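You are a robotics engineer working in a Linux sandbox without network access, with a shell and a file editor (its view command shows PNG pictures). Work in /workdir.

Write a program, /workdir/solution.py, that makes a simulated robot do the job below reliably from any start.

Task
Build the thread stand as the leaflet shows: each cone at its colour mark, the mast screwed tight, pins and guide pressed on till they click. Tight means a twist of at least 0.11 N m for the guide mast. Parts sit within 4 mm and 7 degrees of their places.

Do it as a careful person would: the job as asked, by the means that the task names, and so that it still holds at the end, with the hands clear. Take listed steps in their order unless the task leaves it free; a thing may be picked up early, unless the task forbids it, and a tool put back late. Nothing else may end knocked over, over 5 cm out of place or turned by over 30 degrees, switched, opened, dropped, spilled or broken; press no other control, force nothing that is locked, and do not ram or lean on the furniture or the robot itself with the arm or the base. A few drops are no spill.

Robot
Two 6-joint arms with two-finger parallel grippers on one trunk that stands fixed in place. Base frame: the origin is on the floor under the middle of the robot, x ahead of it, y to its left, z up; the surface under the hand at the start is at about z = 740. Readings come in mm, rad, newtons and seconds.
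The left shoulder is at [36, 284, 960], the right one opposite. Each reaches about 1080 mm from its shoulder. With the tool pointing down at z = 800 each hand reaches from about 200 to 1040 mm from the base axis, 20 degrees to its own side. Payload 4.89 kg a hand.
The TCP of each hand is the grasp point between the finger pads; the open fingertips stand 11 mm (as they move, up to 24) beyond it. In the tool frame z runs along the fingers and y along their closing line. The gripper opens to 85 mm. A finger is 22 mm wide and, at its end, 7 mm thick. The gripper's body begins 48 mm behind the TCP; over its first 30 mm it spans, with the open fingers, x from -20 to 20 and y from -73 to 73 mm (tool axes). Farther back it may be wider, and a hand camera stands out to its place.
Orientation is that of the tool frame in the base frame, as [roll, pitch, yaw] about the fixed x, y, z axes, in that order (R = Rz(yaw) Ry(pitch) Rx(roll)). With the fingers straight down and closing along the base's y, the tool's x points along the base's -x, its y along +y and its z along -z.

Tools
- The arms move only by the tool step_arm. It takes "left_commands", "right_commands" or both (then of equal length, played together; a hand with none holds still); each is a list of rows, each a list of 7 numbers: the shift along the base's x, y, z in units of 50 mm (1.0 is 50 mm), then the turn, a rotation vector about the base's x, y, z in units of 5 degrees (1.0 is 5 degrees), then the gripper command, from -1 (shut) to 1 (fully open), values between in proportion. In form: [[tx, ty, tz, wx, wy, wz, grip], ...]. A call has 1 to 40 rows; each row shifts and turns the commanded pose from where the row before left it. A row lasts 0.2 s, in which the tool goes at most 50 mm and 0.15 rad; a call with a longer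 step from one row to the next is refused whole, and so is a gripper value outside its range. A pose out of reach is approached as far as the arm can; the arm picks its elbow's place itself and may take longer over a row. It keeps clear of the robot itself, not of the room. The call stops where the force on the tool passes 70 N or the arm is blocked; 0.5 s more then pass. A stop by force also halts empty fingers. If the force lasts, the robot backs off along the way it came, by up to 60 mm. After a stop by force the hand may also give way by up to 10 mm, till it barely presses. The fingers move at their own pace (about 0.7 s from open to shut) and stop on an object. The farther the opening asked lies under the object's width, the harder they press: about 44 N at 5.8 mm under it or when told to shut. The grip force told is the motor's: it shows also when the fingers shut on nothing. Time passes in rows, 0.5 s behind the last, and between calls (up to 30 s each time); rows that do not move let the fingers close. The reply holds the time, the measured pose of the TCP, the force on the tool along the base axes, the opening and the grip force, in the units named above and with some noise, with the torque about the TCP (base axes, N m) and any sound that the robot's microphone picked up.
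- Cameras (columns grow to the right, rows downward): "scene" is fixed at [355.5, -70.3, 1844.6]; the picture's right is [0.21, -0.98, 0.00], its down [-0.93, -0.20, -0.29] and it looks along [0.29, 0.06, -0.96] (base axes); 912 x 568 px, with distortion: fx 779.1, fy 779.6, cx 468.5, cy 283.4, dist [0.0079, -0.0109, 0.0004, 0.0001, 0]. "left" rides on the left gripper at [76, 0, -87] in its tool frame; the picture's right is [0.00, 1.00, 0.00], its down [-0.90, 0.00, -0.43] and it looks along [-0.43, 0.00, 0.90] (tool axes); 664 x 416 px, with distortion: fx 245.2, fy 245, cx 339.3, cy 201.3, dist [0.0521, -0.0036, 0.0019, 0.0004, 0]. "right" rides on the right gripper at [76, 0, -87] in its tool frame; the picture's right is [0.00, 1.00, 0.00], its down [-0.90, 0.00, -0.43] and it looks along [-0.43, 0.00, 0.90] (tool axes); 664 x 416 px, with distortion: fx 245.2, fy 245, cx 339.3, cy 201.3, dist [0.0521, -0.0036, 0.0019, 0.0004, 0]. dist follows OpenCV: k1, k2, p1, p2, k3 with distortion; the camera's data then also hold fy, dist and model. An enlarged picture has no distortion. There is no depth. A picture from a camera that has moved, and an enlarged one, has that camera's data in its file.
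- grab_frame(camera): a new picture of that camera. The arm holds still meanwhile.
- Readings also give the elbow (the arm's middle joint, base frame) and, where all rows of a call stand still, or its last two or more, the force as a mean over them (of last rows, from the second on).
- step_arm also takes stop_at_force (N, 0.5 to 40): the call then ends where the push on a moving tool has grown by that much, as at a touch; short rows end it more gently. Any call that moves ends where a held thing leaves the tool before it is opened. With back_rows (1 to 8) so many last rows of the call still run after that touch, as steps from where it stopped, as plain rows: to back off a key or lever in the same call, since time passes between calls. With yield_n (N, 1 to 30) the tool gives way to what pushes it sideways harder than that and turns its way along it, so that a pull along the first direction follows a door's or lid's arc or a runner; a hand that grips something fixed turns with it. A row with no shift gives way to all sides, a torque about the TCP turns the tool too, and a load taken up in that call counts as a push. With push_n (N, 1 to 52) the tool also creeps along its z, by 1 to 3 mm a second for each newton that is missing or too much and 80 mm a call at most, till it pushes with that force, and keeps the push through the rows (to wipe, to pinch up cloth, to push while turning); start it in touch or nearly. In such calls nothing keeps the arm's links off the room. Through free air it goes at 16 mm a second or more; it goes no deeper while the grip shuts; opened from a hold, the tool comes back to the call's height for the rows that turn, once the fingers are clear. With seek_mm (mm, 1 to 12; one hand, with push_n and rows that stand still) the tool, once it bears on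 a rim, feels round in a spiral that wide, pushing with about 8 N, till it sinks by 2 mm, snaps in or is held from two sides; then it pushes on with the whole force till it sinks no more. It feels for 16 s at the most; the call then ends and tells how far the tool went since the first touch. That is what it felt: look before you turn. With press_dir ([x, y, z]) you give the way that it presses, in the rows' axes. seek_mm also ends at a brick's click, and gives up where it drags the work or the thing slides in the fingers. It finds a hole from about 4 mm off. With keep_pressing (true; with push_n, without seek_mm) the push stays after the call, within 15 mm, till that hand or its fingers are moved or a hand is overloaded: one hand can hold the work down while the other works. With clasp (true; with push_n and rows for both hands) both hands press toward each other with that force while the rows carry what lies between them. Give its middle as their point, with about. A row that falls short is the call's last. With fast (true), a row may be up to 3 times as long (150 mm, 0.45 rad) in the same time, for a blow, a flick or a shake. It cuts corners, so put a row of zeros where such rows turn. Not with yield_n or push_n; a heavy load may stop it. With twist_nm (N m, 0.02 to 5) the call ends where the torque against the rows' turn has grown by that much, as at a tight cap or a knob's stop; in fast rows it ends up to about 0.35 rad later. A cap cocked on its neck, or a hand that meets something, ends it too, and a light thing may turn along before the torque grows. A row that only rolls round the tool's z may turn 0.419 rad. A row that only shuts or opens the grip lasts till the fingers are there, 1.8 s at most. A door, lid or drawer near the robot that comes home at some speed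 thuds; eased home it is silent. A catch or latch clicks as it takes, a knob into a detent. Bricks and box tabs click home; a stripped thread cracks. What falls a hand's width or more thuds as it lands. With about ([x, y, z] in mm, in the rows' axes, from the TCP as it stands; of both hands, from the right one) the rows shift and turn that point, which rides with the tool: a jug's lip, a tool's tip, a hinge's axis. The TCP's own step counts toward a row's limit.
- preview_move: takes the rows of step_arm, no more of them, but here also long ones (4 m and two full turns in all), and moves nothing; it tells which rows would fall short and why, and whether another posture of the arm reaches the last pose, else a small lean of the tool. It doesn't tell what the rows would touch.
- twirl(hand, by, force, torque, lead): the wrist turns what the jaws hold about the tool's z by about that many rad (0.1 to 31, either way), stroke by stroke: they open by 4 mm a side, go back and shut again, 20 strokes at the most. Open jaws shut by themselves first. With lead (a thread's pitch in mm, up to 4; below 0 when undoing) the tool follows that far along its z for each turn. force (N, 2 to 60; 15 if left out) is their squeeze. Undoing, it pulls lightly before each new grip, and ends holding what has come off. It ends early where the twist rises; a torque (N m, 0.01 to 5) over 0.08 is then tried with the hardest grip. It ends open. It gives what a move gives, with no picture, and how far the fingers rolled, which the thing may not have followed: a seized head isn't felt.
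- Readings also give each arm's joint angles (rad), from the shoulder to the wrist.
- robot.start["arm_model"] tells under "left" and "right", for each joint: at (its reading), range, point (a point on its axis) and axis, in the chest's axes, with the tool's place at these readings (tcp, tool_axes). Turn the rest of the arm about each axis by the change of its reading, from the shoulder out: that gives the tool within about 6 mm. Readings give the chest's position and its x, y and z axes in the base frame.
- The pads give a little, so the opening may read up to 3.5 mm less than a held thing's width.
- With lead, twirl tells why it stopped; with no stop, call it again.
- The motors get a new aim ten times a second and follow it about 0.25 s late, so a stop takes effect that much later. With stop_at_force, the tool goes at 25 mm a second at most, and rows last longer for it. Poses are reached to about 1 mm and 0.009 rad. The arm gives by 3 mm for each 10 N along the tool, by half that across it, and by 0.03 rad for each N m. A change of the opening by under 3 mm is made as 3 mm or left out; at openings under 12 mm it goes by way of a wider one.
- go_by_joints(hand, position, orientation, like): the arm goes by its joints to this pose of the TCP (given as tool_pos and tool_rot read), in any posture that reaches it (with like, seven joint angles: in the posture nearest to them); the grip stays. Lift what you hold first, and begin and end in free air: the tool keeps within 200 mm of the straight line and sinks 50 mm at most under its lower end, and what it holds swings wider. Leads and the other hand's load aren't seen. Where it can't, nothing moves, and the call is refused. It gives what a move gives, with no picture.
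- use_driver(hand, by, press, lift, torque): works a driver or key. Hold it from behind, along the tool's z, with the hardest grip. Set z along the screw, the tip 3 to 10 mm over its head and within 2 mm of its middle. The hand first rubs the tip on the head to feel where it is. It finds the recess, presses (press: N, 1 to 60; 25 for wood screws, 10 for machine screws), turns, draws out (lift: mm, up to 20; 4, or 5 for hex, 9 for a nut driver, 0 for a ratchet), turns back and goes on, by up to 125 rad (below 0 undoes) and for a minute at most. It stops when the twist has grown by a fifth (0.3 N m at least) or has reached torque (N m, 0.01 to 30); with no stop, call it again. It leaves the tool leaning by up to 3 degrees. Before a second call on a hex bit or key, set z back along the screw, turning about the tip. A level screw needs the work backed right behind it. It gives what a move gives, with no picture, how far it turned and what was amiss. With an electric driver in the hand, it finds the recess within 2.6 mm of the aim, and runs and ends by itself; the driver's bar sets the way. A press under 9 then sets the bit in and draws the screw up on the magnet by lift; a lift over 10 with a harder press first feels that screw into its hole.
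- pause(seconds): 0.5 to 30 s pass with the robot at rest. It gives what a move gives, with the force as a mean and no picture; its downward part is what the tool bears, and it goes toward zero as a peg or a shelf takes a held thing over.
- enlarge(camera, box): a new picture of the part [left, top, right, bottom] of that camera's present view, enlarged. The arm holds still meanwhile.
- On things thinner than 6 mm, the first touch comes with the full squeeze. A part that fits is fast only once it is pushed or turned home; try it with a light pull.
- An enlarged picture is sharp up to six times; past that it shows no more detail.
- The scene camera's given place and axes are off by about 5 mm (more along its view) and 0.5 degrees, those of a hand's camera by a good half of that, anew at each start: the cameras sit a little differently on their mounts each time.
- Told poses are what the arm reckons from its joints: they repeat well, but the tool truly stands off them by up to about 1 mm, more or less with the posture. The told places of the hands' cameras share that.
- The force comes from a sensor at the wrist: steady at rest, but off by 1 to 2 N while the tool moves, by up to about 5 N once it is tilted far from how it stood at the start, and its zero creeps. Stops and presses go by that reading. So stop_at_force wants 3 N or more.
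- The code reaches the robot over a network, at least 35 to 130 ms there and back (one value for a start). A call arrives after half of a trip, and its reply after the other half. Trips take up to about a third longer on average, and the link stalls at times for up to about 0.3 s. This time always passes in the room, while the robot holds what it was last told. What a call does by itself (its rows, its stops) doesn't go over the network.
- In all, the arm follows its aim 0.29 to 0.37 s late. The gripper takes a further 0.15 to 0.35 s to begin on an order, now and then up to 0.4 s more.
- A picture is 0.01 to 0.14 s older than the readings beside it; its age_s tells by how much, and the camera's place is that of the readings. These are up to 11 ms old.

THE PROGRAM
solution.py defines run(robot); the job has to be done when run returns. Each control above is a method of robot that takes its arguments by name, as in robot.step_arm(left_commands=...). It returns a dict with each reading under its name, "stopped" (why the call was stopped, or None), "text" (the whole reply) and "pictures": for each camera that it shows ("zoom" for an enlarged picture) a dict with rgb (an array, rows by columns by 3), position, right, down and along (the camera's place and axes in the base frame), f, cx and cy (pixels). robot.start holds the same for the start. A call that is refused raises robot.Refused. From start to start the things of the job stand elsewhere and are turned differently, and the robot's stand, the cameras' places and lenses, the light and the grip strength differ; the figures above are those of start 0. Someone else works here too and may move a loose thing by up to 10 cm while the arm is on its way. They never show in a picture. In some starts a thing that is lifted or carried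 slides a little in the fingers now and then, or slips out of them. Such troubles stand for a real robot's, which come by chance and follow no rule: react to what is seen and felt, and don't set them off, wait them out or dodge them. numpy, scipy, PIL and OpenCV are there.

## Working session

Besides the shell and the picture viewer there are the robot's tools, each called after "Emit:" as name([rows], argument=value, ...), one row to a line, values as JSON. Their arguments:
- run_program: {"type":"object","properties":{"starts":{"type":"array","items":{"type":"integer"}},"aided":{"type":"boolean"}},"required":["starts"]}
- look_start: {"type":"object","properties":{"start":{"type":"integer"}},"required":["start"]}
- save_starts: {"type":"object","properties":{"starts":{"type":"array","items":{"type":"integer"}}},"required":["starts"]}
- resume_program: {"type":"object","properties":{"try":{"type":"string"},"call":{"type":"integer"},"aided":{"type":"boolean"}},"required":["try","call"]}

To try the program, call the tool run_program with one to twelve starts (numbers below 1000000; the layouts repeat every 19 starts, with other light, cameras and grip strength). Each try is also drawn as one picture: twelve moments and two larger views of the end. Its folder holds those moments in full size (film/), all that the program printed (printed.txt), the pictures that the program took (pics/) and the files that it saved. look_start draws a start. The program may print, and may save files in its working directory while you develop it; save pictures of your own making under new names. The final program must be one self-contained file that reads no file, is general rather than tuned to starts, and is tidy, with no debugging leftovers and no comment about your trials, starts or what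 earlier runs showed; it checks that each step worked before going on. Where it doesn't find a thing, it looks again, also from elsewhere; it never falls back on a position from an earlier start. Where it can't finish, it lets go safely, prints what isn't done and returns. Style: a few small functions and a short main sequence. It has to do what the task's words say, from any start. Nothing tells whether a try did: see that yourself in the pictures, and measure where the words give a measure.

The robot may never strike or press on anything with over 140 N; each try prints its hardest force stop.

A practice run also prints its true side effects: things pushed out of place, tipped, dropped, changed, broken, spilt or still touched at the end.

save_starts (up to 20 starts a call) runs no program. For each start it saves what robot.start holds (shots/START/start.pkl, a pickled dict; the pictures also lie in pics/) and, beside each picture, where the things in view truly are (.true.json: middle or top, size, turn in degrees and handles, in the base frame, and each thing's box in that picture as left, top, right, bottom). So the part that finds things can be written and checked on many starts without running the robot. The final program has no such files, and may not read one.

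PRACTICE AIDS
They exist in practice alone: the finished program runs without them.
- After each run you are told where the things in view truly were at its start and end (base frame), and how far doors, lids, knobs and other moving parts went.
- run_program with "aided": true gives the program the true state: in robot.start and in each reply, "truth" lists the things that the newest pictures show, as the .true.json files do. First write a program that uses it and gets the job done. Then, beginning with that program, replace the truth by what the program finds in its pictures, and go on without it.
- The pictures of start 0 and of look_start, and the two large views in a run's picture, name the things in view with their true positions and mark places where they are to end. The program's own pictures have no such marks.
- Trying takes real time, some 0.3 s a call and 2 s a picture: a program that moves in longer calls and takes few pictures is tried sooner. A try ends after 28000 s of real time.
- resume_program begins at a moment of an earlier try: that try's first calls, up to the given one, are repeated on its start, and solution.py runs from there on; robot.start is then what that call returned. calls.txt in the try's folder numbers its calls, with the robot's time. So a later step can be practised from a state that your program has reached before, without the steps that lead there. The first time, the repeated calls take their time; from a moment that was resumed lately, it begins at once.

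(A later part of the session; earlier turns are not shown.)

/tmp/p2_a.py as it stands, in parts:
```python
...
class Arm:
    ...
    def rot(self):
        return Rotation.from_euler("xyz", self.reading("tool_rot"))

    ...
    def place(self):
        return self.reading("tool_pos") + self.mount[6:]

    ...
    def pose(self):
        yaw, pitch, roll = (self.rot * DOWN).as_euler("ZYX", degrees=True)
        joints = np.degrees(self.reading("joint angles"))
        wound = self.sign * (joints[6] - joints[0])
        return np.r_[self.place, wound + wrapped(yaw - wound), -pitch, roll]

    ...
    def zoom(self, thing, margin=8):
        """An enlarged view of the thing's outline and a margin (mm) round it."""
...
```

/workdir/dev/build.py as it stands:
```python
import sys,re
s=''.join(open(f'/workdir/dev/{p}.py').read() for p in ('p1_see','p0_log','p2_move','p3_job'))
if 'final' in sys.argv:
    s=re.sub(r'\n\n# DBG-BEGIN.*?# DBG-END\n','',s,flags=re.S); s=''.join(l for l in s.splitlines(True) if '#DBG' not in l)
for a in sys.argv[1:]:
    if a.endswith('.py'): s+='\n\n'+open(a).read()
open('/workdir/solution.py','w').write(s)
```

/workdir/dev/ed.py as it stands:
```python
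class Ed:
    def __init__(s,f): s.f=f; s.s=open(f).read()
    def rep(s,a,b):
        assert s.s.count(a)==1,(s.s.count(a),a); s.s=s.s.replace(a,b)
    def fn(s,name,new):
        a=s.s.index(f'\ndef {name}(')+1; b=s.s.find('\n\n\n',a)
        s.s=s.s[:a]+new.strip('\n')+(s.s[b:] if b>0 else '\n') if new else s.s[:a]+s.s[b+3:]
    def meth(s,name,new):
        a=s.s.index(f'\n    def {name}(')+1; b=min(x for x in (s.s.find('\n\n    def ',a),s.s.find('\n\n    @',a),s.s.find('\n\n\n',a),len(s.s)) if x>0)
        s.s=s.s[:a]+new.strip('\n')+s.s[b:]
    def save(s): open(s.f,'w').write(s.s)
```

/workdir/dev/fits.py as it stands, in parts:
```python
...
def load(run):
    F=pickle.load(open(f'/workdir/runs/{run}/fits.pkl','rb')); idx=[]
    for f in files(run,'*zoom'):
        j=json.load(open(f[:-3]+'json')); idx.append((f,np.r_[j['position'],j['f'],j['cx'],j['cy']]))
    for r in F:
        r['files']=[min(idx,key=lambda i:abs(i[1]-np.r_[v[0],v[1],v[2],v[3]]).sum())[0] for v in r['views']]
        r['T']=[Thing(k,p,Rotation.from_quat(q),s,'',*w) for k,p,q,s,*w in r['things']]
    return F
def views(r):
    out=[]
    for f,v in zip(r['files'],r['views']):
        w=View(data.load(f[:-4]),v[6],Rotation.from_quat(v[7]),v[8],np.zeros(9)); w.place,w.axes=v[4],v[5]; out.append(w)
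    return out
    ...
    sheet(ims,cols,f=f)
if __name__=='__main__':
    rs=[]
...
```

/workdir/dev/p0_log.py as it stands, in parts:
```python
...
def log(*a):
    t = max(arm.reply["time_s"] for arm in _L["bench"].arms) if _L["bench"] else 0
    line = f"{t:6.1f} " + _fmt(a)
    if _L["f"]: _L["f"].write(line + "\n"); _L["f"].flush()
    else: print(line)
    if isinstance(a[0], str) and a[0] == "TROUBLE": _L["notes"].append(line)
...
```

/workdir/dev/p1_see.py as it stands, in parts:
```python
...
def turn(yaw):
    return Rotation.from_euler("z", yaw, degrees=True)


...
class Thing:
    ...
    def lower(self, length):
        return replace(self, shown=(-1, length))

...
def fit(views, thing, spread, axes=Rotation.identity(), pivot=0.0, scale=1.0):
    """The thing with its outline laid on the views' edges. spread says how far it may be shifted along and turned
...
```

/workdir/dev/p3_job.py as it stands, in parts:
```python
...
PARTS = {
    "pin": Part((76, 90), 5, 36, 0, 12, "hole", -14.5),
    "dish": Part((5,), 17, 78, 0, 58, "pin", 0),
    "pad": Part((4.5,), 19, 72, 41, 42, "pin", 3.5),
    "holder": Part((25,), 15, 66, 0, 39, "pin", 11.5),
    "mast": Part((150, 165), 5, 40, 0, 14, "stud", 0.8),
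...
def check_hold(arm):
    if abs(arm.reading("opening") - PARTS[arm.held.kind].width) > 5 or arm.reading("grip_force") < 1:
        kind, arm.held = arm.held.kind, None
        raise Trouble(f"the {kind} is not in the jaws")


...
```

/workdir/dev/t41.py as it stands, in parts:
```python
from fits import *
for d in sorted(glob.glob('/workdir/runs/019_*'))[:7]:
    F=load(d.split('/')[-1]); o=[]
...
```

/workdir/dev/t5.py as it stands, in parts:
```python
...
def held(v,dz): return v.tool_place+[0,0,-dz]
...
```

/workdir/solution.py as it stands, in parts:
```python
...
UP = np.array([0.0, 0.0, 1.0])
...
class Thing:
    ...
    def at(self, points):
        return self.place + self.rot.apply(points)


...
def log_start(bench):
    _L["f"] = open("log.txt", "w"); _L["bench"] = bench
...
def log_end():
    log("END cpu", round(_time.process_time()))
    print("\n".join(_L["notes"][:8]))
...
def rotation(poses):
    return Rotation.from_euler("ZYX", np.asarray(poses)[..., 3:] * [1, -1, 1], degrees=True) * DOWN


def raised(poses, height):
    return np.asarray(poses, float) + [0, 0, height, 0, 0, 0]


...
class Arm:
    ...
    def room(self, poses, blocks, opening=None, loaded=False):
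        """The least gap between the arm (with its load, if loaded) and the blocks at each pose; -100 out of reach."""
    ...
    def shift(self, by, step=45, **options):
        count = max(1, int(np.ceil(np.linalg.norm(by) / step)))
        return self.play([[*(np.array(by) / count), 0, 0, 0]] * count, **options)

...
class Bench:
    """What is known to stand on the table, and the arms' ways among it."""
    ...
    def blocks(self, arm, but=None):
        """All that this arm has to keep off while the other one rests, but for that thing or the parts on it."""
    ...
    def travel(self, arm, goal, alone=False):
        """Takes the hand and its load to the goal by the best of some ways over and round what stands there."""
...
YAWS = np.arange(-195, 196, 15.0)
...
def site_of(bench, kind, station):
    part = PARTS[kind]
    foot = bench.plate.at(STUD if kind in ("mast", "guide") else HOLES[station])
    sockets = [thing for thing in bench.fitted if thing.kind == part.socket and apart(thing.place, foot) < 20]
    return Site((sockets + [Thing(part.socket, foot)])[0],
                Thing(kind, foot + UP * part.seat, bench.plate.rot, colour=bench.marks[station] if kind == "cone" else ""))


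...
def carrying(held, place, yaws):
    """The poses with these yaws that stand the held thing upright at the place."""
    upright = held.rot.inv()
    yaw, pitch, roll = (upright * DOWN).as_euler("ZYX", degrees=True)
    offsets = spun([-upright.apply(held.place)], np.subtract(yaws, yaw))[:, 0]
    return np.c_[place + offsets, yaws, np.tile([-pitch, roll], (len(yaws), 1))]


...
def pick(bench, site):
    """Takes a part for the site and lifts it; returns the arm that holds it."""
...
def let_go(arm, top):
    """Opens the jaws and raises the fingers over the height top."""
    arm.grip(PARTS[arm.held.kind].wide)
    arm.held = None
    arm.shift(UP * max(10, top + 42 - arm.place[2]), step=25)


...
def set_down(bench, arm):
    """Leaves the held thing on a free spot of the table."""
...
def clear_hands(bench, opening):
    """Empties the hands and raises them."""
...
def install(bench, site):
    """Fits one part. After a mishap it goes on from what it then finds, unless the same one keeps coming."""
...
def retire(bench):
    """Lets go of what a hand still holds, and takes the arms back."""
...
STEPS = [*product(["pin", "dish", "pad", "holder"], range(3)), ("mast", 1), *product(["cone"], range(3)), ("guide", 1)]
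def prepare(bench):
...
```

```bash
cd /workdir/runs && grep -n -A14 " 129.4 held" 021_start303/log.txt | cut -c1-140; echo; grep -A12 " 511.9 held" 019_start217/log.txt | cut -c1-140; cd ../dev; python3 fits.py 021_start303:129 019_start217:511
```

```text
15: 129.4 held [-0.8 -1.1 -1.8][-0.0 0.7 0.0] 0.42 | [8.5 -1.1 0.3][0.0 -5.2 -0.0] 0.36 | 
16- 131.5   aimed [-0.0 0.3 3.0]
17- 133.6 tap (0, 0) [0.3 0.2 0.2] [0.2 -0.2 1.5]
18- 136.4 socket [0.1 0.0 0.0] 0.56
19- 136.4   truth pin [-4.3 0.4 1.2] tilt 5 yaw -18.0
20- 136.4 held [0.2 -0.4 -3.2][-0.2 1.5 -0.0] 0.50 | [-1.7 -0.2 -0.0][-0.1 0.9 0.0] 0.43 | 
21- 138.4   aimed [0.1 -0.4 3.5]
22- 140.7 tap (0, 0) [-0.2 -0.4 -0.3] [-0.1 -0.5 1.3]
23- 142.5   aimed [1.1 0.5 2.5]
24- 144.8 tap (1, 0) [1.6 0.2 -0.4] [0.0 0.2 0.6]
25- 146.6   aimed [-1.4 0.1 2.5]
26- 148.8 tap (-1, 0) [-1.2 0.1 -0.1] [0.3 -0.9 0.1]
27- 150.6   aimed [0.2 0.6 2.7]
28- 152.7 tap (0, 1) [0.3 0.5 -0.3] [0.3 0.3 0.1]
29- 156.3   aimed [-0.2 -0.5 3.3]

 511.9 held [4.7 -0.0 -11.8][0.0 -2.9 -0.0] 0.26 | [4.9  0.0 -11.8][0.1 -3.0 -0.0] 0.28 | FAR
 517.1   aimed [1.2 -0.2 1.9]
 519.2 tap (0, 0) [1.9 -0.2 -4.6] [-2.0 -0.2 23.8]
 521.6 catch [774.8 -86.5 763.6] 6.6
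 522.6   ease 1.8 930.6257216078923
 524.5 pull True 0.0 1.4
 529.5 CONFIRM mast [0.4 -0.1 3.9] [0.0 0.0 0.0] 0.56 1
 529.5 way [-57.2 40.4 78.5  0.0  0.0  0.0] [773.4 -86.8 994.6  0.0 16.0  0.0] 11
 534.1 mast left [0.4 0.1 -0.2] [-0.1 0.2 -0.0] 0.62
 580.2 twirl [775.3 -85.2 923.3 -32.4  0.7 -0.4] None 10.001 [0.1 0.1 -0.0]
 623.4 twirl [774.7 -84.9 921.4 -66.0  0.9  0.2] None 10.001 [-0.0 0.1 0.0]
 650.4 twirl [774.8 -84.9 920.1 -74.7  1.6  0.2] the twist at the wrist rose to the torque asked for 4.171 [0.2 0.1 0.0]
 662.8 twirl [774.7 -84.6 920.1 -77.9  1.6  0.1] the twist at the wrist rose to the torque asked for 0.0 [0.1 0.1 -0.0]
```

View /workdir/view/m.png

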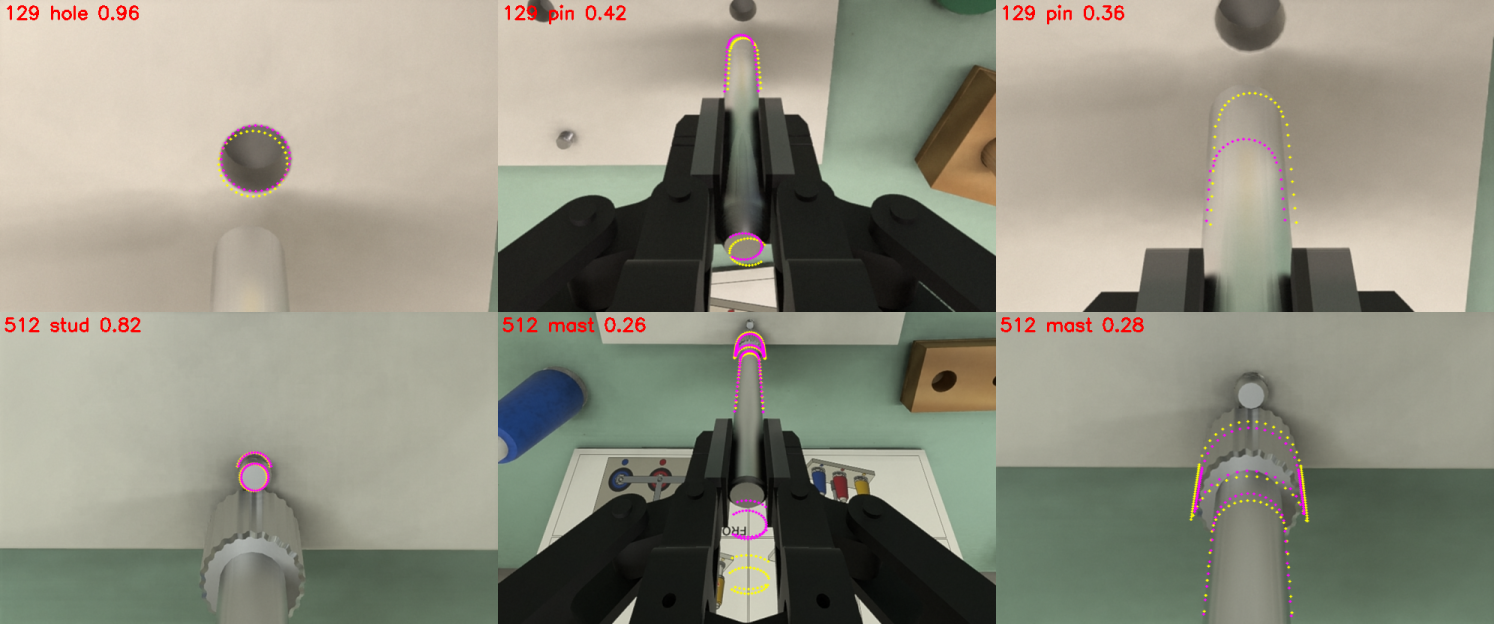

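```bash
cd /workdir/runs && python3 - <<'E'
import glob,re
n=0
for d in sorted(glob.glob('01[5789]_*')+glob.glob('02[01]_*')):
    try: L=open(d+'/log.txt').read().split('\n')
    except: continue
    step=''; first=False
    for i,l in enumerate(L):
        if ' == ' in l: step=l[10:].split("'")[1]
        if ' low ' in l: first=True
        if ' held ' in l:
            n+=first
            v=[[float(x) for x in g.split()] for g in re.findall(r'\[(.*?)\]',l)]
            if first and len(v)==4 and (max(map(abs,v[0]+v[2]))>2.4 or max(map(abs,v[1]+v[3]))>2.4) and not(d[9:]=='209' and float(l[:6])>300): print(d[:3],d[9:],step,l[12:150].replace('  ',' '))
            first=False
print(n)
E
```

```text
015 13 cone [2.6 -0.8 -0.6][-0.3 -0.8 0.0] 0.57 | [2.4 -0.7 -0.0][-0.2 -1.0 0.0] 0.56 | 
015 17 guide [0.7 -1.0 -1.2][0.0 -2.2 -2.1] 0.73 | [0.7 -1.0 -0.0][0.0 -3.1 -2.1] 0.71 | 
015 6 mast [2.6 0.8 -1.0][0.2 -0.6 -0.0] 0.46 | [-0.4 0.6 -0.0][0.1 -0.1 0.0] 0.49 | 
017 102 pin [-2.9 0.3 0.9][-0.2 2.0 -0.0] 0.62 | [-2.5 0.3 0.3][-0.2 3.2 -0.0] 0.66 | 
017 103 guide [-1.8 1.6 3.1][0.1 -1.8 0.0] 0.51 | [-1.7 1.6 3.8][0.1 -2.3 -0.0] 0.50 | FAR
017 103 guide [0.2 1.3 2.6][-0.1 -2.1 0.3] 0.54 | [0.2 1.1 2.4][-0.1 -1.8 0.2] 0.54 | FAR
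017 103 guide [0.2 1.0 2.8][0.0 -2.2 0.5] 0.54 | [0.1 0.9 2.7][0.0 -2.1 0.5] 0.54 | FAR
017 103 guide [0.6 1.2 2.8][-0.1 -2.0 0.4] 0.55 | [0.6 1.1 2.9][-0.1 -2.1 0.4] 0.55 | FAR
017 103 guide [0.4 1.3 2.7][0.1 -1.8 0.4] 0.54 | [0.4 1.3 3.2][0.1 -2.2 0.4] 0.54 | FAR
017 107 holder [1.1 -1.4 -5.7][0.5 -0.2 0.0] 0.59 | [1.1 -1.4 -5.7][0.5 -0.1 -0.0] 0.59 | FAR
017 107 mast [3.2 1.0 0.0][-0.5 -0.8 0.0] 0.40 | [0.6 0.9 0.0][-0.5 0.0 0.0] 0.47 | 
018 114 guide [1.4 0.5 2.7][-0.1 -2.1 -0.5] 0.54 | [1.3 0.5 2.7][-0.1 -2.1 -0.5] 0.54 | FAR
018 114 guide [-0.2 0.7 2.5][0.1 -1.9 0.7] 0.54 | [-0.2 0.7 2.6][0.0 -2.0 0.7] 0.54 | FAR
018 114 guide [-0.1 0.7 2.4][0.0 -1.8 0.5] 0.54 | [-0.1 0.6 2.8][0.0 -2.2 0.4] 0.54 | FAR
018 114 guide [-0.4 0.8 2.5][-0.0 -1.8 0.6] 0.53 | [-0.4 0.8 2.5][0.0 -1.8 0.6] 0.53 | FAR
018 115 cone [1.3 1.1 -2.7][-0.0 -0.2 0.0] 0.67 | [1.4 1.2 -2.6][0.0 -0.3 -0.0] 0.67 | FAR
018 115 cone [0.1 0.6 -2.6][0.2 -0.4 -0.0] 0.73 | [0.1 0.5 -2.6][0.2 -0.4 -0.0] 0.73 | FAR
019 209 pin [-2.6 -0.3 0.0][-1.2 1.0 -0.0] 0.42 | [-2.4 -0.1 0.0][-1.2 0.9 0.0] 0.50 | 
019 212 pin [-2.8 0.5 -0.9][-0.3 1.4 -0.0] 0.49 | [-3.1 0.7 -0.0][-0.3 0.3 -0.0] 0.56 | 
019 216 pin [-1.2 2.2 0.2][-0.1 0.7 -0.0] 0.64 | [-0.9 2.5 0.0][0.1 1.0 0.0] 0.70 | 
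019 217 dish [0.5 -0.8 -1.7][0.8 3.7 0.0] 0.71 | [-0.7 -0.6 0.0][0.6 5.9 0.0] 0.70 | 
019 217 mast [4.7 -0.0 -11.8][0.0 -2.9 -0.0] 0.26 | [4.9 0.0 -11.8][0.1 -3.0 -0.0] 0.28 | FAR
019 218 pin [-1.9 -0.0 -0.1][0.2 0.8 -0.0] 0.61 | [-2.6 0.6 0.0][0.5 1.0 0.0] 0.61 | 
020 297 pin [-0.3 -0.0 -2.6][0.1 0.5 0.0] 0.52 | [-0.2 0.5 -2.3][0.3 0.3 0.0] 0.52 | FAR
020 299 pin [-0.5 -1.0 -3.4][-0.2 0.9 0.0] 0.49 | [-0.3 -0.7 -3.0][0.0 0.6 -0.0] 0.50 | FAR
020 300 pin [-1.8 0.8 -1.0][-0.1 1.9 -0.0] 0.58 | [-2.9 1.3 -0.1][0.1 0.0 0.0] 0.61 | 
020 302 pin [-2.8 0.5 -1.1][0.0 1.0 0.0] 0.65 | [-3.4 0.7 -0.2][0.0 -0.8 -0.0] 0.65 | 
021 303 pin [-0.8 -1.1 -1.8][-0.0 0.7 0.0] 0.42 | [8.5 -1.1 0.3][0.0 -5.2 -0.0] 0.36 | 
021 304 pin [-3.5 0.2 6.6][0.1 2.7 0.0] 0.30 | [1.0 1.9 -0.2][-0.1 0.3 -0.0] 0.39 | FAR
521
```

```bash
cd /workdir/dev && cat > t44.py <<'E'
from fits import *
from multiprocessing import Pool
import re
DOWN = Rotation.from_euler("y", 180, degrees=True)
def one(d):
    run=d.split('/')[-1]; F=load(run); L=open(d+'/log.txt').read().split('\n'); out=[]
    for r in F:
        th,fi=r['T']
        if len(r['views'])!=2 or th.kind not in('pin','mast') or th.lying or th.place[2]<770: continue
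        i=[k for k,l in enumerate(L) if ' held ' in l and abs(float(l[:6])-r['t'])<.1]
        if not i or not any(' low ' in l for l in L[i[0]-6:i[0]]): continue
        taps=0
        for l in L[i[0]+1:]:
            if ' tap ' in l: taps+=1
            if ' press ' in l or 'catch' in l or 'socket' in l: break
        ok=' press ' in l or 'catch' in l
        V=views(r); axes=turn((V[0].tool_rot*DOWN).as_euler('ZYX',degrees=True)[0]); piv=76 if th.kind=='pin' else 150
        first=fit(V[:1],th,[1.5,.8,7,.4,2,0],axes,piv)
        slid=abs(first.place[2]-th.place[2])>2
        wide=fit(V,first if slid else th,[1.5,.8,4 if slid else .12,.4,2,0],axes,piv)
        nar=fit(V,th,[1,.8,.12,.4,.7,0],axes,piv)
        f=lambda t:axes.inv().apply(t.place-th.place).round(1).tolist()
        out.append((run,th.kind,ok,f(fi),f(wide),round(wide.score,2),f(nar),round(nar.score,2)))
    return out
if __name__=='__main__':
    R=sum(Pool(2).map(one,sorted(glob.glob('/workdir/runs/019_*')+glob.glob('/workdir/runs/02[01]_*'))),[])
    print(len(R),sum(r[2] for r in R))
    for r in R:
        if not r[2] or np.abs(np.subtract(r[3],r[4])).max()>.7 or np.abs(np.subtract(r[3],r[6])).max()>.7: print(r[0][9:],*r[1:])
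E
time python3 t44.py
```

```text
92 78
209 pin False [-2.4, -0.1, 0.0] [-2.4, -0.1, 0.0] 0.5 [-2.4, -0.1, 0.0] 0.49
209 pin False [-0.8, -0.3, -0.0] [-0.8, -0.3, 0.0] 0.49 [-0.8, -0.2, 0.0] 0.49
209 pin False [0.1, -0.6, -0.0] [0.1, -0.6, -0.0] 0.47 [0.1, -0.6, -0.0] 0.47
209 pin False [-0.7, 0.4, 0.0] [-0.7, 0.4, -0.0] 0.5 [-0.7, 0.4, -0.0] 0.5
209 pin False [5.9, -0.5, 0.2] [0.5, -0.2, 12.0] 0.41 [5.7, -0.5, 0.1] 0.12
209 pin False [-0.7, 0.5, -0.0] [-0.6, 0.5, -0.0] 0.54 [-0.6, 0.5, -0.0] 0.53
209 pin False [5.9, -0.4, 0.1] [1.2, -0.2, 11.2] 0.52 [5.8, -0.3, 0.1] 0.21
210 pin True [-1.7, -1.0, -0.0] [-1.2, -1.0, -1.6] 0.43 [-1.7, -1.0, -0.0] 0.42
216 pin False [-0.9, 2.5, 0.0] [-0.9, 2.5, 0.0] 0.7 [-0.9, 2.5, 0.1] 0.7
217 mast True [4.9, 0.0, -11.8] [3.5, -0.3, -25.3] 0.45 [1.3, -0.3, -0.0] 0.23
219 pin False [-0.4, 0.2, -0.0] [-0.4, 0.2, -0.0] 0.52 [-0.4, 0.2, -0.0] 0.51
297 pin True [-0.2, 0.5, -2.3] [-0.1, 0.5, -2.6] 0.5 [-1.1, 0.4, -0.1] 0.47
299 pin True [-0.3, -0.7, -3.0] [-0.0, -0.7, -3.6] 0.51 [-1.4, -0.7, -0.1] 0.43
299 pin True [0.0, -0.1, -2.0] [0.4, -0.1, -2.9] 0.55 [-0.8, -0.3, -0.0] 0.52
303 pin False [8.5, -1.1, 0.3] [8.4, -1.1, 0.3] 0.36 [-1.6, -1.0, -0.1] 0.44
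304 pin True [1.0, 1.9, -0.2] [-0.1, 2.1, 2.2] 0.34 [0.9, 1.9, 0.0] 0.39
306 mast False [-0.4, 0.1, 0.0] [-0.3, 0.1, -0.0] 0.43 [-0.3, 0.1, 0.0] 0.43
306 mast False [-1.4, -0.1, -0.0] [-1.4, -0.0, 0.0] 0.46 [-1.3, -0.1, 0.0] 0.46
306 mast False [-1.6, -0.6, -0.0] [-1.6, -0.7, 0.0] 0.46 [-1.6, -0.6, 0.0] 0.46
306 mast False [-1.6, -0.1, -0.0] [-1.5, -0.1, -0.0] 0.42 [-1.5, -0.1, 0.0] 0.42
real	0m46.941s
user	1m30.445s
sys	0m1.177s
```

```bash
cd /workdir/dev && python3 - <<'E'
from ed import Ed
e=Ed('p3_job.py')
e.fn('measure_load','''
def measure_load(arm, height_known=False):
    """Measures where the held thing sits in the jaws: as it was taken, swung a little, or slid down."""
    check_hold(arm)
    part, load, scale, axes = PARTS[arm.held.kind], arm.load, np.ones(3), turn(arm.pose[3])
    if load.kind == "pad":
        load.rot = load.rot * turn((load.rot.inv() * arm.rot * DOWN).as_euler("ZYX", degrees=True)[0])
        scale[1] = (part.shut + 2) / 51

    def fitted(start, slide, swing):
        return fit(views, start, [1.5, 0.8, slide, 0.4, swing, 2 * (load.kind == "guide")], axes, part.heights[0], scale)

    views = [arm.zoom(load, 16)]
    rough = fitted(load, min(load.length / 10 + 3, 8), 2)
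    if load.kind in ("pin", "mast"):
        views.append(arm.zoom(rough.lower(40), 6))
    fits = [fitted(load, 0.1, 0.7), fitted(load, 0.1, 2)]
    if abs(rough.place[2] - load.place[2]) > 2 and not height_known:
        fits.append(fitted(rough, 4, 2))
    seen = max(fits, key=lambda seen: seen.score)
    log("held", *[f"{axes.inv().apply(f.place - load.place)}{axes.inv().apply((f.rot * load.rot.inv()).as_rotvec(degrees=True))} {f.score:.2f} |" for f in (rough, seen)], "FAR" * (seen is fits[-1] and len(fits) > 2))  #DBG
    if seen.score > 0.25:
        arm.load = seen
''')
e.save()
E
grep -A45 "== ('mast" ../runs/021_start306/log.txt | cut -c1-130 | grep -v "aimed\|truth" | head -36
```

```text
 468.2 == ('mast', 1)
 468.2 grasp mast left [779.5 99.9 901.0  0.0  0.0  0.0] 37
 477.1 seen [780.1 100.7 746.0] [0.6 0.8 0.0] -0.0 0.63
 481.8 low [-0.5 -0.3 0.3 -0.2 -0.1 0.4] [0.2 0.2 0.0] 0.61
 488.7 socket [0.2 -0.4 0.0] 0.58
 488.7 held [-0.7 -0.1 -0.1][0.4 0.3 -0.0] 0.40 | [-0.4 0.1 0.0][0.5 0.2 0.0] 0.43 | 
 493.8 tap (0, 0) [-0.2 0.1 1.8] [0.3 -1.3 -0.1]
 496.5 socket [-0.2 0.2 0.0] 0.6
 496.5 held [1.8 -1.2 1.4][-0.1 -0.5 -0.0] 0.43 | [-0.3 -1.1 0.1][-0.0 0.6 0.0] 0.45 | 
 501.8 tap (0, 0) [-0.5 -0.2 0.3] [-0.3 -0.9 0.5]
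 506.6 tap (1, 0) [0.6 0.1 0.0] [0.0 -1.0 -0.1]
 511.9 tap (-1, 0) [-0.7 0.3 -0.2] [0.5 -1.0 -1.1]
 517.0 tap (0, 1) [0.3 0.9 0.0] [0.2 -0.8 -0.3]
 521.9 tap (0, -1) [0.2 -0.8 -0.1] [-0.1 -0.5 -0.3]
 524.6 socket [0.5 0.3 0.0] 0.64
 524.6 held [-0.7 0.5 1.5][0.1 -0.1 0.0] 0.44 | [-0.1 0.3 0.0][-0.0 0.3 -0.0] 0.46 | 
 529.9 tap (0, 0) [-0.0 0.6 0.2] [0.1 -1.1 -0.3]
 535.7 tap (1, 0) [0.4 0.3 -0.1] [0.0 -1.8 -0.7]
 541.4 tap (-1, 0) [-0.7 0.8 -0.1] [0.0 -0.8 -0.1]
 545.6 tap (0, 1) [0.7 1.1 -0.2] [0.4 -1.0 -0.7]
 549.7 tap (0, -1) [0.4 -0.8 -0.2] [0.2 -1.3 -0.2]
 553.8 tap (1, 1) [0.9 1.1 -0.1] [-0.2 -0.7 0.1]
 558.8 tap (-1, -1) [-1.6 -1.0 -0.3] [0.6 -0.6 -0.6]
 562.8 tap (1, -1) [1.1 -1.1 -0.1] [-0.5 -0.9 0.1]
 567.0 tap (-1, 1) [-0.7 0.9 -0.1] [-0.3 -0.8 0.3]
```

```bash
cd /workdir/dev && grep "LANDED" ../runs/021_start306/log.txt | cut -c1-110 | head -9; python3 fits.py 021_start306:488
```

```text
 167.6 LANDED dish [-116.0 -68.0  5.0] tilt 0 yaw 1.0 abs [541.0, -205.0, 745.0] found [(([2.6, -2.6, 0.0]), F
 202.7 LANDED dish [37.0 -6.0 26.0] tilt 0 yaw 55.0 abs [694.0, -143.0, 766.0] found [(([2.1, -3.1, 0.0]), Fal
 235.7 LANDED dish [-28.0 133.0 26.0] tilt 0 yaw 86.0 abs [629.0, -4.0, 766.0] found [(([1.9, -2.2, 0.0]), Fal
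 263.1 LANDED pad [-87.0 122.0  4.0] tilt 0 yaw -42.0 abs [570.0, -15.0, 744.0] found [(([1.7, -2.8, 0.0]), Fa
 284.6 LANDED pad [13.0 265.0  4.0] tilt 0 yaw 126.0 abs [670.0, 128.0, 744.0] found [(([2.0, -1.5, 0.0]), Fal
 312.6 LANDED pad [-14.0 125.0 35.0] tilt 0 yaw 132.0 abs [643.0, -12.0, 775.0] found [(([5.5,  1.3, -10.0]), 
 341.8 LANDED holder [-54.0 75.0 41.0] tilt 0 yaw -80.0 abs [603.0, -62.0, 781.0] found [(([2.1, -2.6, 0.0]), 
 400.2 LANDED holder [67.0 -158.0  20.0] tilt 0 yaw 167.0 abs [724.0, -295.0, 760.0] found [(([2.4, -3.2, 0.0]
 455.9 LANDED holder [151.0 -137.0  18.0] tilt 96 yaw -51.0 abs [808.0, -274.0, 758.0] found [(([0.8, -1.4, 0.
```

```bash
cd /workdir/dev && cat > x6.py <<'E'
def run(robot):
    bench = Bench(robot); log_start(bench)
    rg = np.random.default_rng(int(abs(robot.start["left_tool_pos"][0]) * 10))
    prepare(bench)
    g = globals(); holds0, grasps0, rest0, appr0 = holds, grasps, resting_poses, best_approach
    def invert(site):
        def h(thing):
            yield UP * PARTS[thing.kind].heights[0], 44, (thing.yaw + np.array([-180, 180]) if thing.kind == "guide" else YAWS), 0
        def r(arm, place, side):
            pose = np.r_[place, 100 * side, -68, 0]
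            return [raised(pose, -rotation(pose).apply(arm.held.skin)[:, 2].min())]
        part = PARTS[site.home.kind]; depth = part.depth
        g["holds"], g["resting_poses"], g["best_approach"], part.depth = h, r, (lambda *a: (20, 0)), 8.5
        try:
            arm = pick(bench, site); bench.setbacks = 12; before = list(bench.things); set_down(bench, arm); bench.things = before
        finally:
            g["holds"], g["resting_poses"], g["best_approach"], part.depth = holds0, rest0, appr0, depth
    def lean(site):
        arm = pick(bench, site); off = rg.uniform(3, 16)
        spots = [[-55 - off, y, 26] for y in (-47, 47)] + [[x, s * (140 + off), 26] for x in (-20, 50) for s in (-1, 1)] + [[92 + off, y, 26] for y in (-70, 70)]
        for i in rg.permutation(len(spots)):
            P = carrying(arm.held, bench.plate.at(spots[i]), YAWS[8:-8]); room = arm.room(P, bench.blocks(arm), PARTS[arm.held.kind].wide, True)
            if room.max() > 2.5:
                bench.travel(arm, raised(P[room.argmax()], 60)); arm.shift(UP * -60, step=10, stop_at_force=6)
                log("DROPPED lean", spots[i]); bench.last_seen = arm.place; let_go(arm, 800); return
        set_down(bench, arm)
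    for kind, station in STEPS:
        if kind in ("holder", "cone") or (kind, station) == ("pad", 2): continue
        site = site_of(bench, kind, station); log("==", (kind, station))
        try:
            try:
                if (kind, station) in (("dish", 0), ("dish", 2), ("guide", 1)): invert(site); log("DROPPED inverted")
                if (kind, station) in (("dish", 1), ("pad", 0), ("pad", 1)): lean(site)
            except Trouble as t:
                log("harness", t); clear_hands(bench, 70)
            install(bench, site)
        except Trouble as t:
            log("TROUBLE", "GAVE UP", t)
            try: clear_hands(bench, 70)
            except Trouble: break
    retire(bench); log_end()
E
python3 build.py x6.py; python3 -c "import py_compile;py_compile.compile('/workdir/solution.py',doraise=True)"
```

```text
(no output)
```

Emit:
run_program(starts=[304,305,307,309,310,313], aided=true)

```text
start 304: the program ran to its end; ended at 2855 s after 1884 calls; force stops 0; side effects: stand guide on the floor; picture: runs/022_start304/film.png
truly, at the start (base frame, mm): spool dish middle [577.0, 142.0, 745.0], turned -148.0 degrees; felt pad middle [806.0, -92.0, 744.0], turned 76.0 degrees; cone holder middle [634.0, -333.0, 760.0], turned -92.0 degrees; yellow thread cone middle [729.0, -286.0, 795.0], turned -30.0 degrees; spool dish middle [519.0, 31.0, 745.0], turned -31.0 degrees; felt pad middle [560.0, 271.0, 744.0], turned -52.0 degrees; cone holder middle [776.0, -545.0, 760.0], turned -90.0 degrees; red thread cone middle [743.0, -381.0, 795.0], turned -16.0 degrees; spool dish middle [856.0, 284.0, 745.0], turned -34.0 degrees; felt pad middle [729.0, 307.0, 744.0], turned -164.0 degrees; cone holder middle [881.0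, -426.0, 760.0], turned 4.0 degrees; blue thread cone middle [822.0, -240.0, 795.0], turned 87.0 degrees; spool pin middle [810.0, 182.0, 798.0], turned -89.0 degrees; spool pin middle [811.0, 134.0, 798.0], turned -89.0 degrees; spool pin middle [812.0, 86.0, 798.0], turned -89.0 degrees; guide mast middle [813.0, 32.0, 841.0], turned -89.0 degrees
truly, at the end (base frame, mm): spool dish middle [655.0, 10.0, 766.0], turned -162.0 degrees; felt pad middle [707.0, 73.0, 755.0], turned 16.0 degrees; cone holder middle [634.0, -333.0, 760.0], turned -92.0 degrees; yellow thread cone middle [729.0, -286.0, 795.0], turned -30.0 degrees; spool dish middle [654.0, -85.0, 766.0], turned -87.0 degrees; felt pad middle [655.0, 10.0, 769.0], turned -65.0 degrees; cone holder middle [776.0, -545.0, 760.0], turned -90.0 degrees; red thread cone middle [743.0, -381.0, 795.0], turned -16.0 degrees; spool dish middle [655.0, -180.0, 766.0], turned -38.0 degrees; felt pad middle [729.0, 307.0, 744.0], turned -164.0 degrees; cone holder middle [881.0, -426.0, 760.0], turned 4.0 degrees; blue thread cone middle [822.0, -240.0, 795.0], turned 87.0 degrees; spool pin middle [655.0, 10.0, 800.0], turned -31.0 degrees; spool pin middle [655.0, -85.0, 800.0], turned -30.0 degrees; spool pin middle [655.0, -180.0, 799.0], turned -42.0 degrees; guide mast middle [727.0, -85.0, 856.0], turned -119.0 degrees
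 486.7 TROUBLE the pad is not in the jaws
 496.5 TROUBLE the pad is not at its place
 516.8 TROUBLE the pad is not in the jaws
 769.1 TROUBLE the pad is not between the jaws
 854.2 TROUBLE the pad is not between the jaws
 871.5 TROUBLE the pad is not between the jaws
 947.1 TROUBLE the pad is not between the jaws
 947.1 TROUBLE GAVE UP the pad is not between the jaws

start 305: the program ran to its end; ended at 1517 s after 891 calls; force stops 0; side effects: none; picture: runs/022_start305/film.png
truly, at the start (base frame, mm): spool dish middle [705.0, 187.0, 745.0], turned 102.0 degrees; felt pad middle [575.0, 86.0, 744.0], turned 24.0 degrees; cone holder middle [617.0, -61.0, 760.0], turned -12.0 degrees; yellow thread cone middle [901.0, -340.0, 795.0], turned 127.0 degrees; spool dish middle [934.0, 27.0, 745.0], turned 8.0 degrees; felt pad middle [612.0, 269.0, 744.0], turned 126.0 degrees; cone holder middle [916.0, -69.0, 760.0], turned 64.0 degrees; red thread cone middle [993.0, -486.0, 795.0], turned -176.0 degrees; spool dish middle [753.0, 442.0, 745.0], turned 62.0 degrees; felt pad middle [616.0, 378.0, 744.0], turned -9.0 degrees; cone holder middle [774.0, -383.0, 760.0], turned 176.0 degrees; blue thread cone middle [645.0, -228.0, 795.0], turned -103.0 degrees; spool pin middle [804.0, 310.0, 798.0], turned -59.0 degrees; spool pin middle [829.0, 268.0, 798.0], turned -59.0 degrees; spool pin middle [853.0, 227.0, 798.0], turned -59.0 degrees; guide mast middle [881.0, 181.0, 841.0], turned -59.0 degrees
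truly, at the end (base frame, mm): spool dish middle [755.0, 60.0, 766.0], turned 92.0 degrees; felt pad middle [736.0, 119.0, 757.0], turned -19.0 degrees; cone holder middle [617.0, -61.0, 760.0], turned -12.0 degrees; yellow thread cone middle [901.0, -340.0, 795.0], turned 127.0 degrees; spool dish middle [756.0, -34.0, 766.0], turned 96.0 degrees; felt pad middle [754.0, 60.0, 769.0], turned 143.0 degrees; cone holder middle [916.0, -69.0, 760.0], turned 64.0 degrees; red thread cone middle [993.0, -486.0, 795.0], turned -176.0 degrees; spool dish middle [756.0, -130.0, 766.0], turned 121.0 degrees; felt pad middle [616.0, 378.0, 744.0], turned -9.0 degrees; cone holder middle [774.0, -383.0, 760.0], turned 176.0 degrees; blue thread cone middle [645.0, -228.0, 795.0], turned -103.0 degrees; spool pin middle [755.0, 60.0, 800.0], turned -13.0 degrees; spool pin middle [755.0, -35.0, 799.0], turned -30.0 degrees; spool pin middle [755.0, -130.0, 799.0], turned 1.0 degrees; guide mast middle [827.0, -35.0, 856.0], turned -45.0 degrees
 862.9 TROUBLE the next pad is not to be found
1006.6 TROUBLE the next pad is not to be found
1095.4 TROUBLE the next pad is not to be found
1211.2 TROUBLE the next pad is not to be found
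1211.2 TROUBLE GAVE UP the next pad is not to be found

start 307: the program ran to its end; ended at 1613 s after 1008 calls; force stops 0; side effects: none; picture: runs/022_start307/film.png
truly, at the start (base frame, mm): spool dish middle [804.0, 70.0, 745.0], turned -84.0 degrees; felt pad middle [503.0, 28.0, 744.0], turned 100.0 degrees; cone holder middle [652.0, -433.0, 760.0], turned -105.0 degrees; yellow thread cone middle [829.0, -159.0, 795.0], turned -104.0 degrees; spool dish middle [749.0, 543.0, 745.0], turned -80.0 degrees; felt pad middle [585.0, 436.0, 744.0], turned -177.0 degrees; cone holder middle [829.0, -65.0, 760.0], turned -125.0 degrees; red thread cone middle [832.0, -245.0, 795.0], turned -15.0 degrees; spool dish middle [506.0, 262.0, 745.0], turned 113.0 degrees; felt pad middle [648.0, 303.0, 744.0], turned -93.0 degrees; cone holder middle [786.0, -394.0, 760.0], turned 176.0 degrees; blue thread cone middle [733.0, -168.0, 795.0], turned 179.0 degrees; spool pin middle [736.0, 406.0, 798.0], turned -91.0 degrees; spool pin middle [736.0, 358.0, 798.0], turned -91.0 degrees; spool pin middle [735.0, 310.0, 798.0], turned -91.0 degrees; guide mast middle [734.0, 256.0, 841.0], turned -91.0 degrees
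truly, at the end (base frame, mm): spool dish middle [658.0, 65.0, 766.0], turned 56.0 degrees; felt pad middle [588.0, 111.0, 757.0], turned 37.0 degrees; cone holder middle [652.0, -433.0, 760.0], turned -105.0 degrees; yellow thread cone middle [829.0, -159.0, 795.0], turned -104.0 degrees; spool dish middle [661.0, -30.0, 766.0], turned -29.0 degrees; felt pad middle [585.0, 436.0, 744.0], turned -177.0 degrees; cone holder middle [829.0, -65.0, 760.0], turned -125.0 degrees; red thread cone middle [832.0, -245.0, 795.0], turned -15.0 degrees; spool dish middle [656.0, 159.0, 766.0], turned 101.0 degrees; felt pad middle [657.0, 159.0, 769.0], turned -92.0 degrees; cone holder middle [786.0, -394.0, 760.0], turned 176.0 degrees; blue thread cone middle [733.0, -168.0, 795.0], turned 179.0 degrees; spool pin middle [656.0, 159.0, 800.0], turned -14.0 degrees; spool pin middle [658.0, 64.0, 800.0], turned -149.0 degrees; spool pin middle [660.0, -31.0, 799.0], turned 0.0 degrees; guide mast middle [730.0, 66.0, 856.0], turned -90.0 degrees
 254.5 TROUBLE the dish is not at its place
 424.6 TROUBLE the dish is not at its place
 937.2 TROUBLE the next pad is not to be found
1084.5 TROUBLE the next pad is not to be found
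1232.7 TROUBLE the next pad is not to be found
1388.0 TROUBLE the next pad is not to be found
1388.0 TROUBLE GAVE UP the next pad is not to be found

start 309: the program ran to its end; ended at 5038 s after 3814 calls; force stops 0; side effects: none; picture: runs/022_start309/film.png
truly, at the start (base frame, mm): spool dish middle [476.0, -100.0, 745.0], turned -35.0 degrees; felt pad middle [431.0, 37.0, 744.0], turned 164.0 degrees; cone holder middle [758.0, -219.0, 760.0], turned -32.0 degrees; yellow thread cone middle [696.0, -300.0, 795.0], turned -5.0 degrees; spool dish middle [454.0, 321.0, 745.0], turned 147.0 degrees; felt pad middle [458.0, 154.0, 744.0], turned 0.0 degrees; cone holder middle [698.0, -381.0, 760.0], turned 134.0 degrees; red thread cone middle [750.0, -501.0, 795.0], turned 30.0 degrees; spool dish middle [658.0, 498.0, 745.0], turned -13.0 degrees; felt pad middle [549.0, 543.0, 744.0], turned -20.0 degrees; cone holder middle [882.0, -375.0, 760.0], turned -33.0 degrees; blue thread cone middle [871.0, -246.0, 795.0], turned 19.0 degrees; spool pin middle [751.0, 351.0, 798.0], turned -100.0 degrees; spool pin middle [743.0, 303.0, 798.0], turned -100.0 degrees; spool pin middle [734.0, 256.0, 798.0], turned -100.0 degrees; guide mast middle [725.0, 203.0, 841.0], turned -100.0 degrees
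truly, at the end (base frame, mm): spool dish middle [533.0, 148.0, 756.0], turned 62.0 degrees; felt pad middle [606.0, 109.0, 779.0], turned 159.0 degrees; cone holder middle [758.0, -219.0, 760.0], turned -32.0 degrees; yellow thread cone middle [696.0, -300.0, 795.0], turned -5.0 degrees; spool dish middle [606.0, 110.0, 766.0], turned 119.0 degrees; felt pad middle [606.0, 109.0, 787.0], turned -14.0 degrees; cone holder middle [698.0, -381.0, 760.0], turned 134.0 degrees; red thread cone middle [750.0, -501.0, 795.0], turned 30.0 degrees; spool dish middle [606.0, 109.0, 776.0], turned -35.0 degrees; felt pad middle [606.0, 108.0, 795.0], turned -21.0 degrees; cone holder middle [882.0, -375.0, 760.0], turned -33.0 degrees; blue thread cone middle [871.0, -246.0, 795.0], turned 19.0 degrees; spool pin middle [606.0, 109.0, 800.0], turned -24.0 degrees; spool pin middle [605.0, 15.0, 800.0], turned -25.0 degrees; spool pin middle [605.0, -80.0, 799.0], turned -37.0 degrees; guide mast middle [677.0, 15.0, 856.0], turned -115.0 degrees
 248.9 TROUBLE the dish is not at its place
 309.9 TROUBLE the dish is not at its place
 374.8 TROUBLE the dish is not at its place
 570.6 TROUBLE the next dish is not to be found
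 771.3 TROUBLE the next dish is not to be found
 958.1 TROUBLE the next dish is not to be found
1137.6 TROUBLE the next dish is not to be found
1137.6 TROUBLE GAVE UP the next dish is not to be found

start 310: the program ran to its end; ended at 3267 s after 2122 calls; force stops 0; side effects: stand guide on the floor; picture: runs/022_start310/film.png
truly, at the start (base frame, mm): spool dish middle [526.0, 19.0, 745.0], turned 141.0 degrees; felt pad middle [585.0, 418.0, 744.0], turned 96.0 degrees; cone holder middle [627.0, -223.0, 760.0], turned 38.0 degrees; yellow thread cone middle [940.0, -302.0, 795.0], turned -92.0 degrees; spool dish middle [622.0, 242.0, 745.0], turned 98.0 degrees; felt pad middle [458.0, 362.0, 744.0], turned 99.0 degrees; cone holder middle [819.0, -107.0, 760.0], turned 81.0 degrees; red thread cone middle [805.0, -424.0, 795.0], turned 176.0 degrees; spool dish middle [526.0, 509.0, 745.0], turned -106.0 degrees; felt pad middle [798.0, 502.0, 744.0], turned -78.0 degrees; cone holder middle [807.0, -250.0, 760.0], turned 156.0 degrees; blue thread cone middle [713.0, -221.0, 795.0], turned 88.0 degrees; spool pin middle [770.0, 372.0, 798.0], turned -102.0 degrees; spool pin middle [760.0, 325.0, 798.0], turned -102.0 degrees; spool pin middle [750.0, 278.0, 798.0], turned -102.0 degrees; guide mast middle [739.0, 225.0, 841.0], turned -102.0 degrees
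truly, at the end (base frame, mm): spool dish middle [655.0, 15.0, 766.0], turned 39.0 degrees; felt pad middle [755.0, 87.0, 759.0], turned 29.0 degrees; cone holder middle [627.0, -223.0, 760.0], turned 38.0 degrees; yellow thread cone middle [940.0, -302.0, 795.0], turned -92.0 degrees; spool dish middle [655.0, 110.0, 766.0], turned 86.0 degrees; felt pad middle [656.0, 110.0, 769.0], turned 96.0 degrees; cone holder middle [819.0, -107.0, 760.0], turned 81.0 degrees; red thread cone middle [805.0, -424.0, 795.0], turned 176.0 degrees; spool dish middle [655.0, -80.0, 766.0], turned -131.0 degrees; felt pad middle [798.0, 502.0, 744.0], turned -78.0 degrees; cone holder middle [807.0, -250.0, 760.0], turned 156.0 degrees; blue thread cone middle [713.0, -221.0, 795.0], turned 88.0 degrees; spool pin middle [655.0, 111.0, 800.0], turned -27.0 degrees; spool pin middle [655.0, 15.0, 800.0], turned -28.0 degrees; spool pin middle [656.0, -80.0, 799.0], turned -40.0 degrees; guide mast middle [727.0, 16.0, 856.0], turned -102.0 degrees
 289.7 TROUBLE the dish is not between the jaws
 908.3 TROUBLE the next pad is not to be found
1047.5 TROUBLE the next pad is not to be found
1186.2 TROUBLE the next pad is not to be found
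1317.3 TROUBLE the next pad is not to be found
1317.3 TROUBLE GAVE UP the next pad is not to be found
2060.2 TROUBLE the next guide is not to be found
2451.2 TROUBLE the next guide is not to be found

start 313: the program ran to its end; ended at 987 s after 550 calls; force stops 0; side effects: none; picture: runs/022_start313/film.png
truly, at the start (base frame, mm): spool dish middle [868.0, -30.0, 745.0], turned 167.0 degrees; felt pad middle [623.0, 63.0, 744.0], turned 22.0 degrees; cone holder middle [742.0, -344.0, 760.0], turned -55.0 degrees; yellow thread cone middle [858.0, -391.0, 795.0], turned -117.0 degrees; spool dish middle [758.0, 309.0, 745.0], turned -93.0 degrees; felt pad middle [574.0, -49.0, 744.0], turned 121.0 degrees; cone holder middle [570.0, -168.0, 760.0], turned -6.0 degrees; red thread cone middle [941.0, -519.0, 795.0], turned 67.0 degrees; spool dish middle [601.0, 161.0, 745.0], turned -178.0 degrees; felt pad middle [642.0, 366.0, 744.0], turned 70.0 degrees; cone holder middle [821.0, -473.0, 760.0], turned -104.0 degrees; blue thread cone middle [855.0, -272.0, 795.0], turned 83.0 degrees; spool pin middle [823.0, 235.0, 798.0], turned -91.0 degrees; spool pin middle [822.0, 187.0, 798.0], turned -91.0 degrees; spool pin middle [821.0, 139.0, 798.0], turned -91.0 degrees; guide mast middle [820.0, 85.0, 841.0], turned -91.0 degrees
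truly, at the end (base frame, mm): spool dish middle [705.0, -40.0, 766.0], turned -162.0 degrees; felt pad middle [705.0, -40.0, 769.0], turned 17.0 degrees; cone holder middle [742.0, -344.0, 760.0], turned -55.0 degrees; yellow thread cone middle [858.0, -391.0, 795.0], turned -117.0 degrees; spool dish middle [706.0, -229.0, 766.0], turned 147.0 degrees; felt pad middle [804.0, -66.0, 760.0], turned -148.0 degrees; cone holder middle [570.0, -168.0, 760.0], turned -6.0 degrees; red thread cone middle [941.0, -519.0, 795.0], turned 67.0 degrees; spool dish middle [705.0, -135.0, 766.0], turned -150.0 degrees; felt pad middle [706.0, -134.0, 769.0], turned 71.0 degrees; cone holder middle [821.0, -473.0, 760.0], turned -104.0 degrees; blue thread cone middle [855.0, -272.0, 795.0], turned 83.0 degrees; spool pin middle [705.0, -40.0, 799.0], turned -15.0 degrees; spool pin middle [705.0, -135.0, 799.0], turned -30.0 degrees; spool pin middle [706.0, -230.0, 800.0], turned -1.0 degrees; guide mast middle [777.0, -134.0, 856.0], turned -91.0 degrees
 516.4 TROUBLE the pad is not in the jaws
 655.8 TROUBLE the pad is not in the jaws
 698.7 TROUBLE the pad is not in the jaws
```

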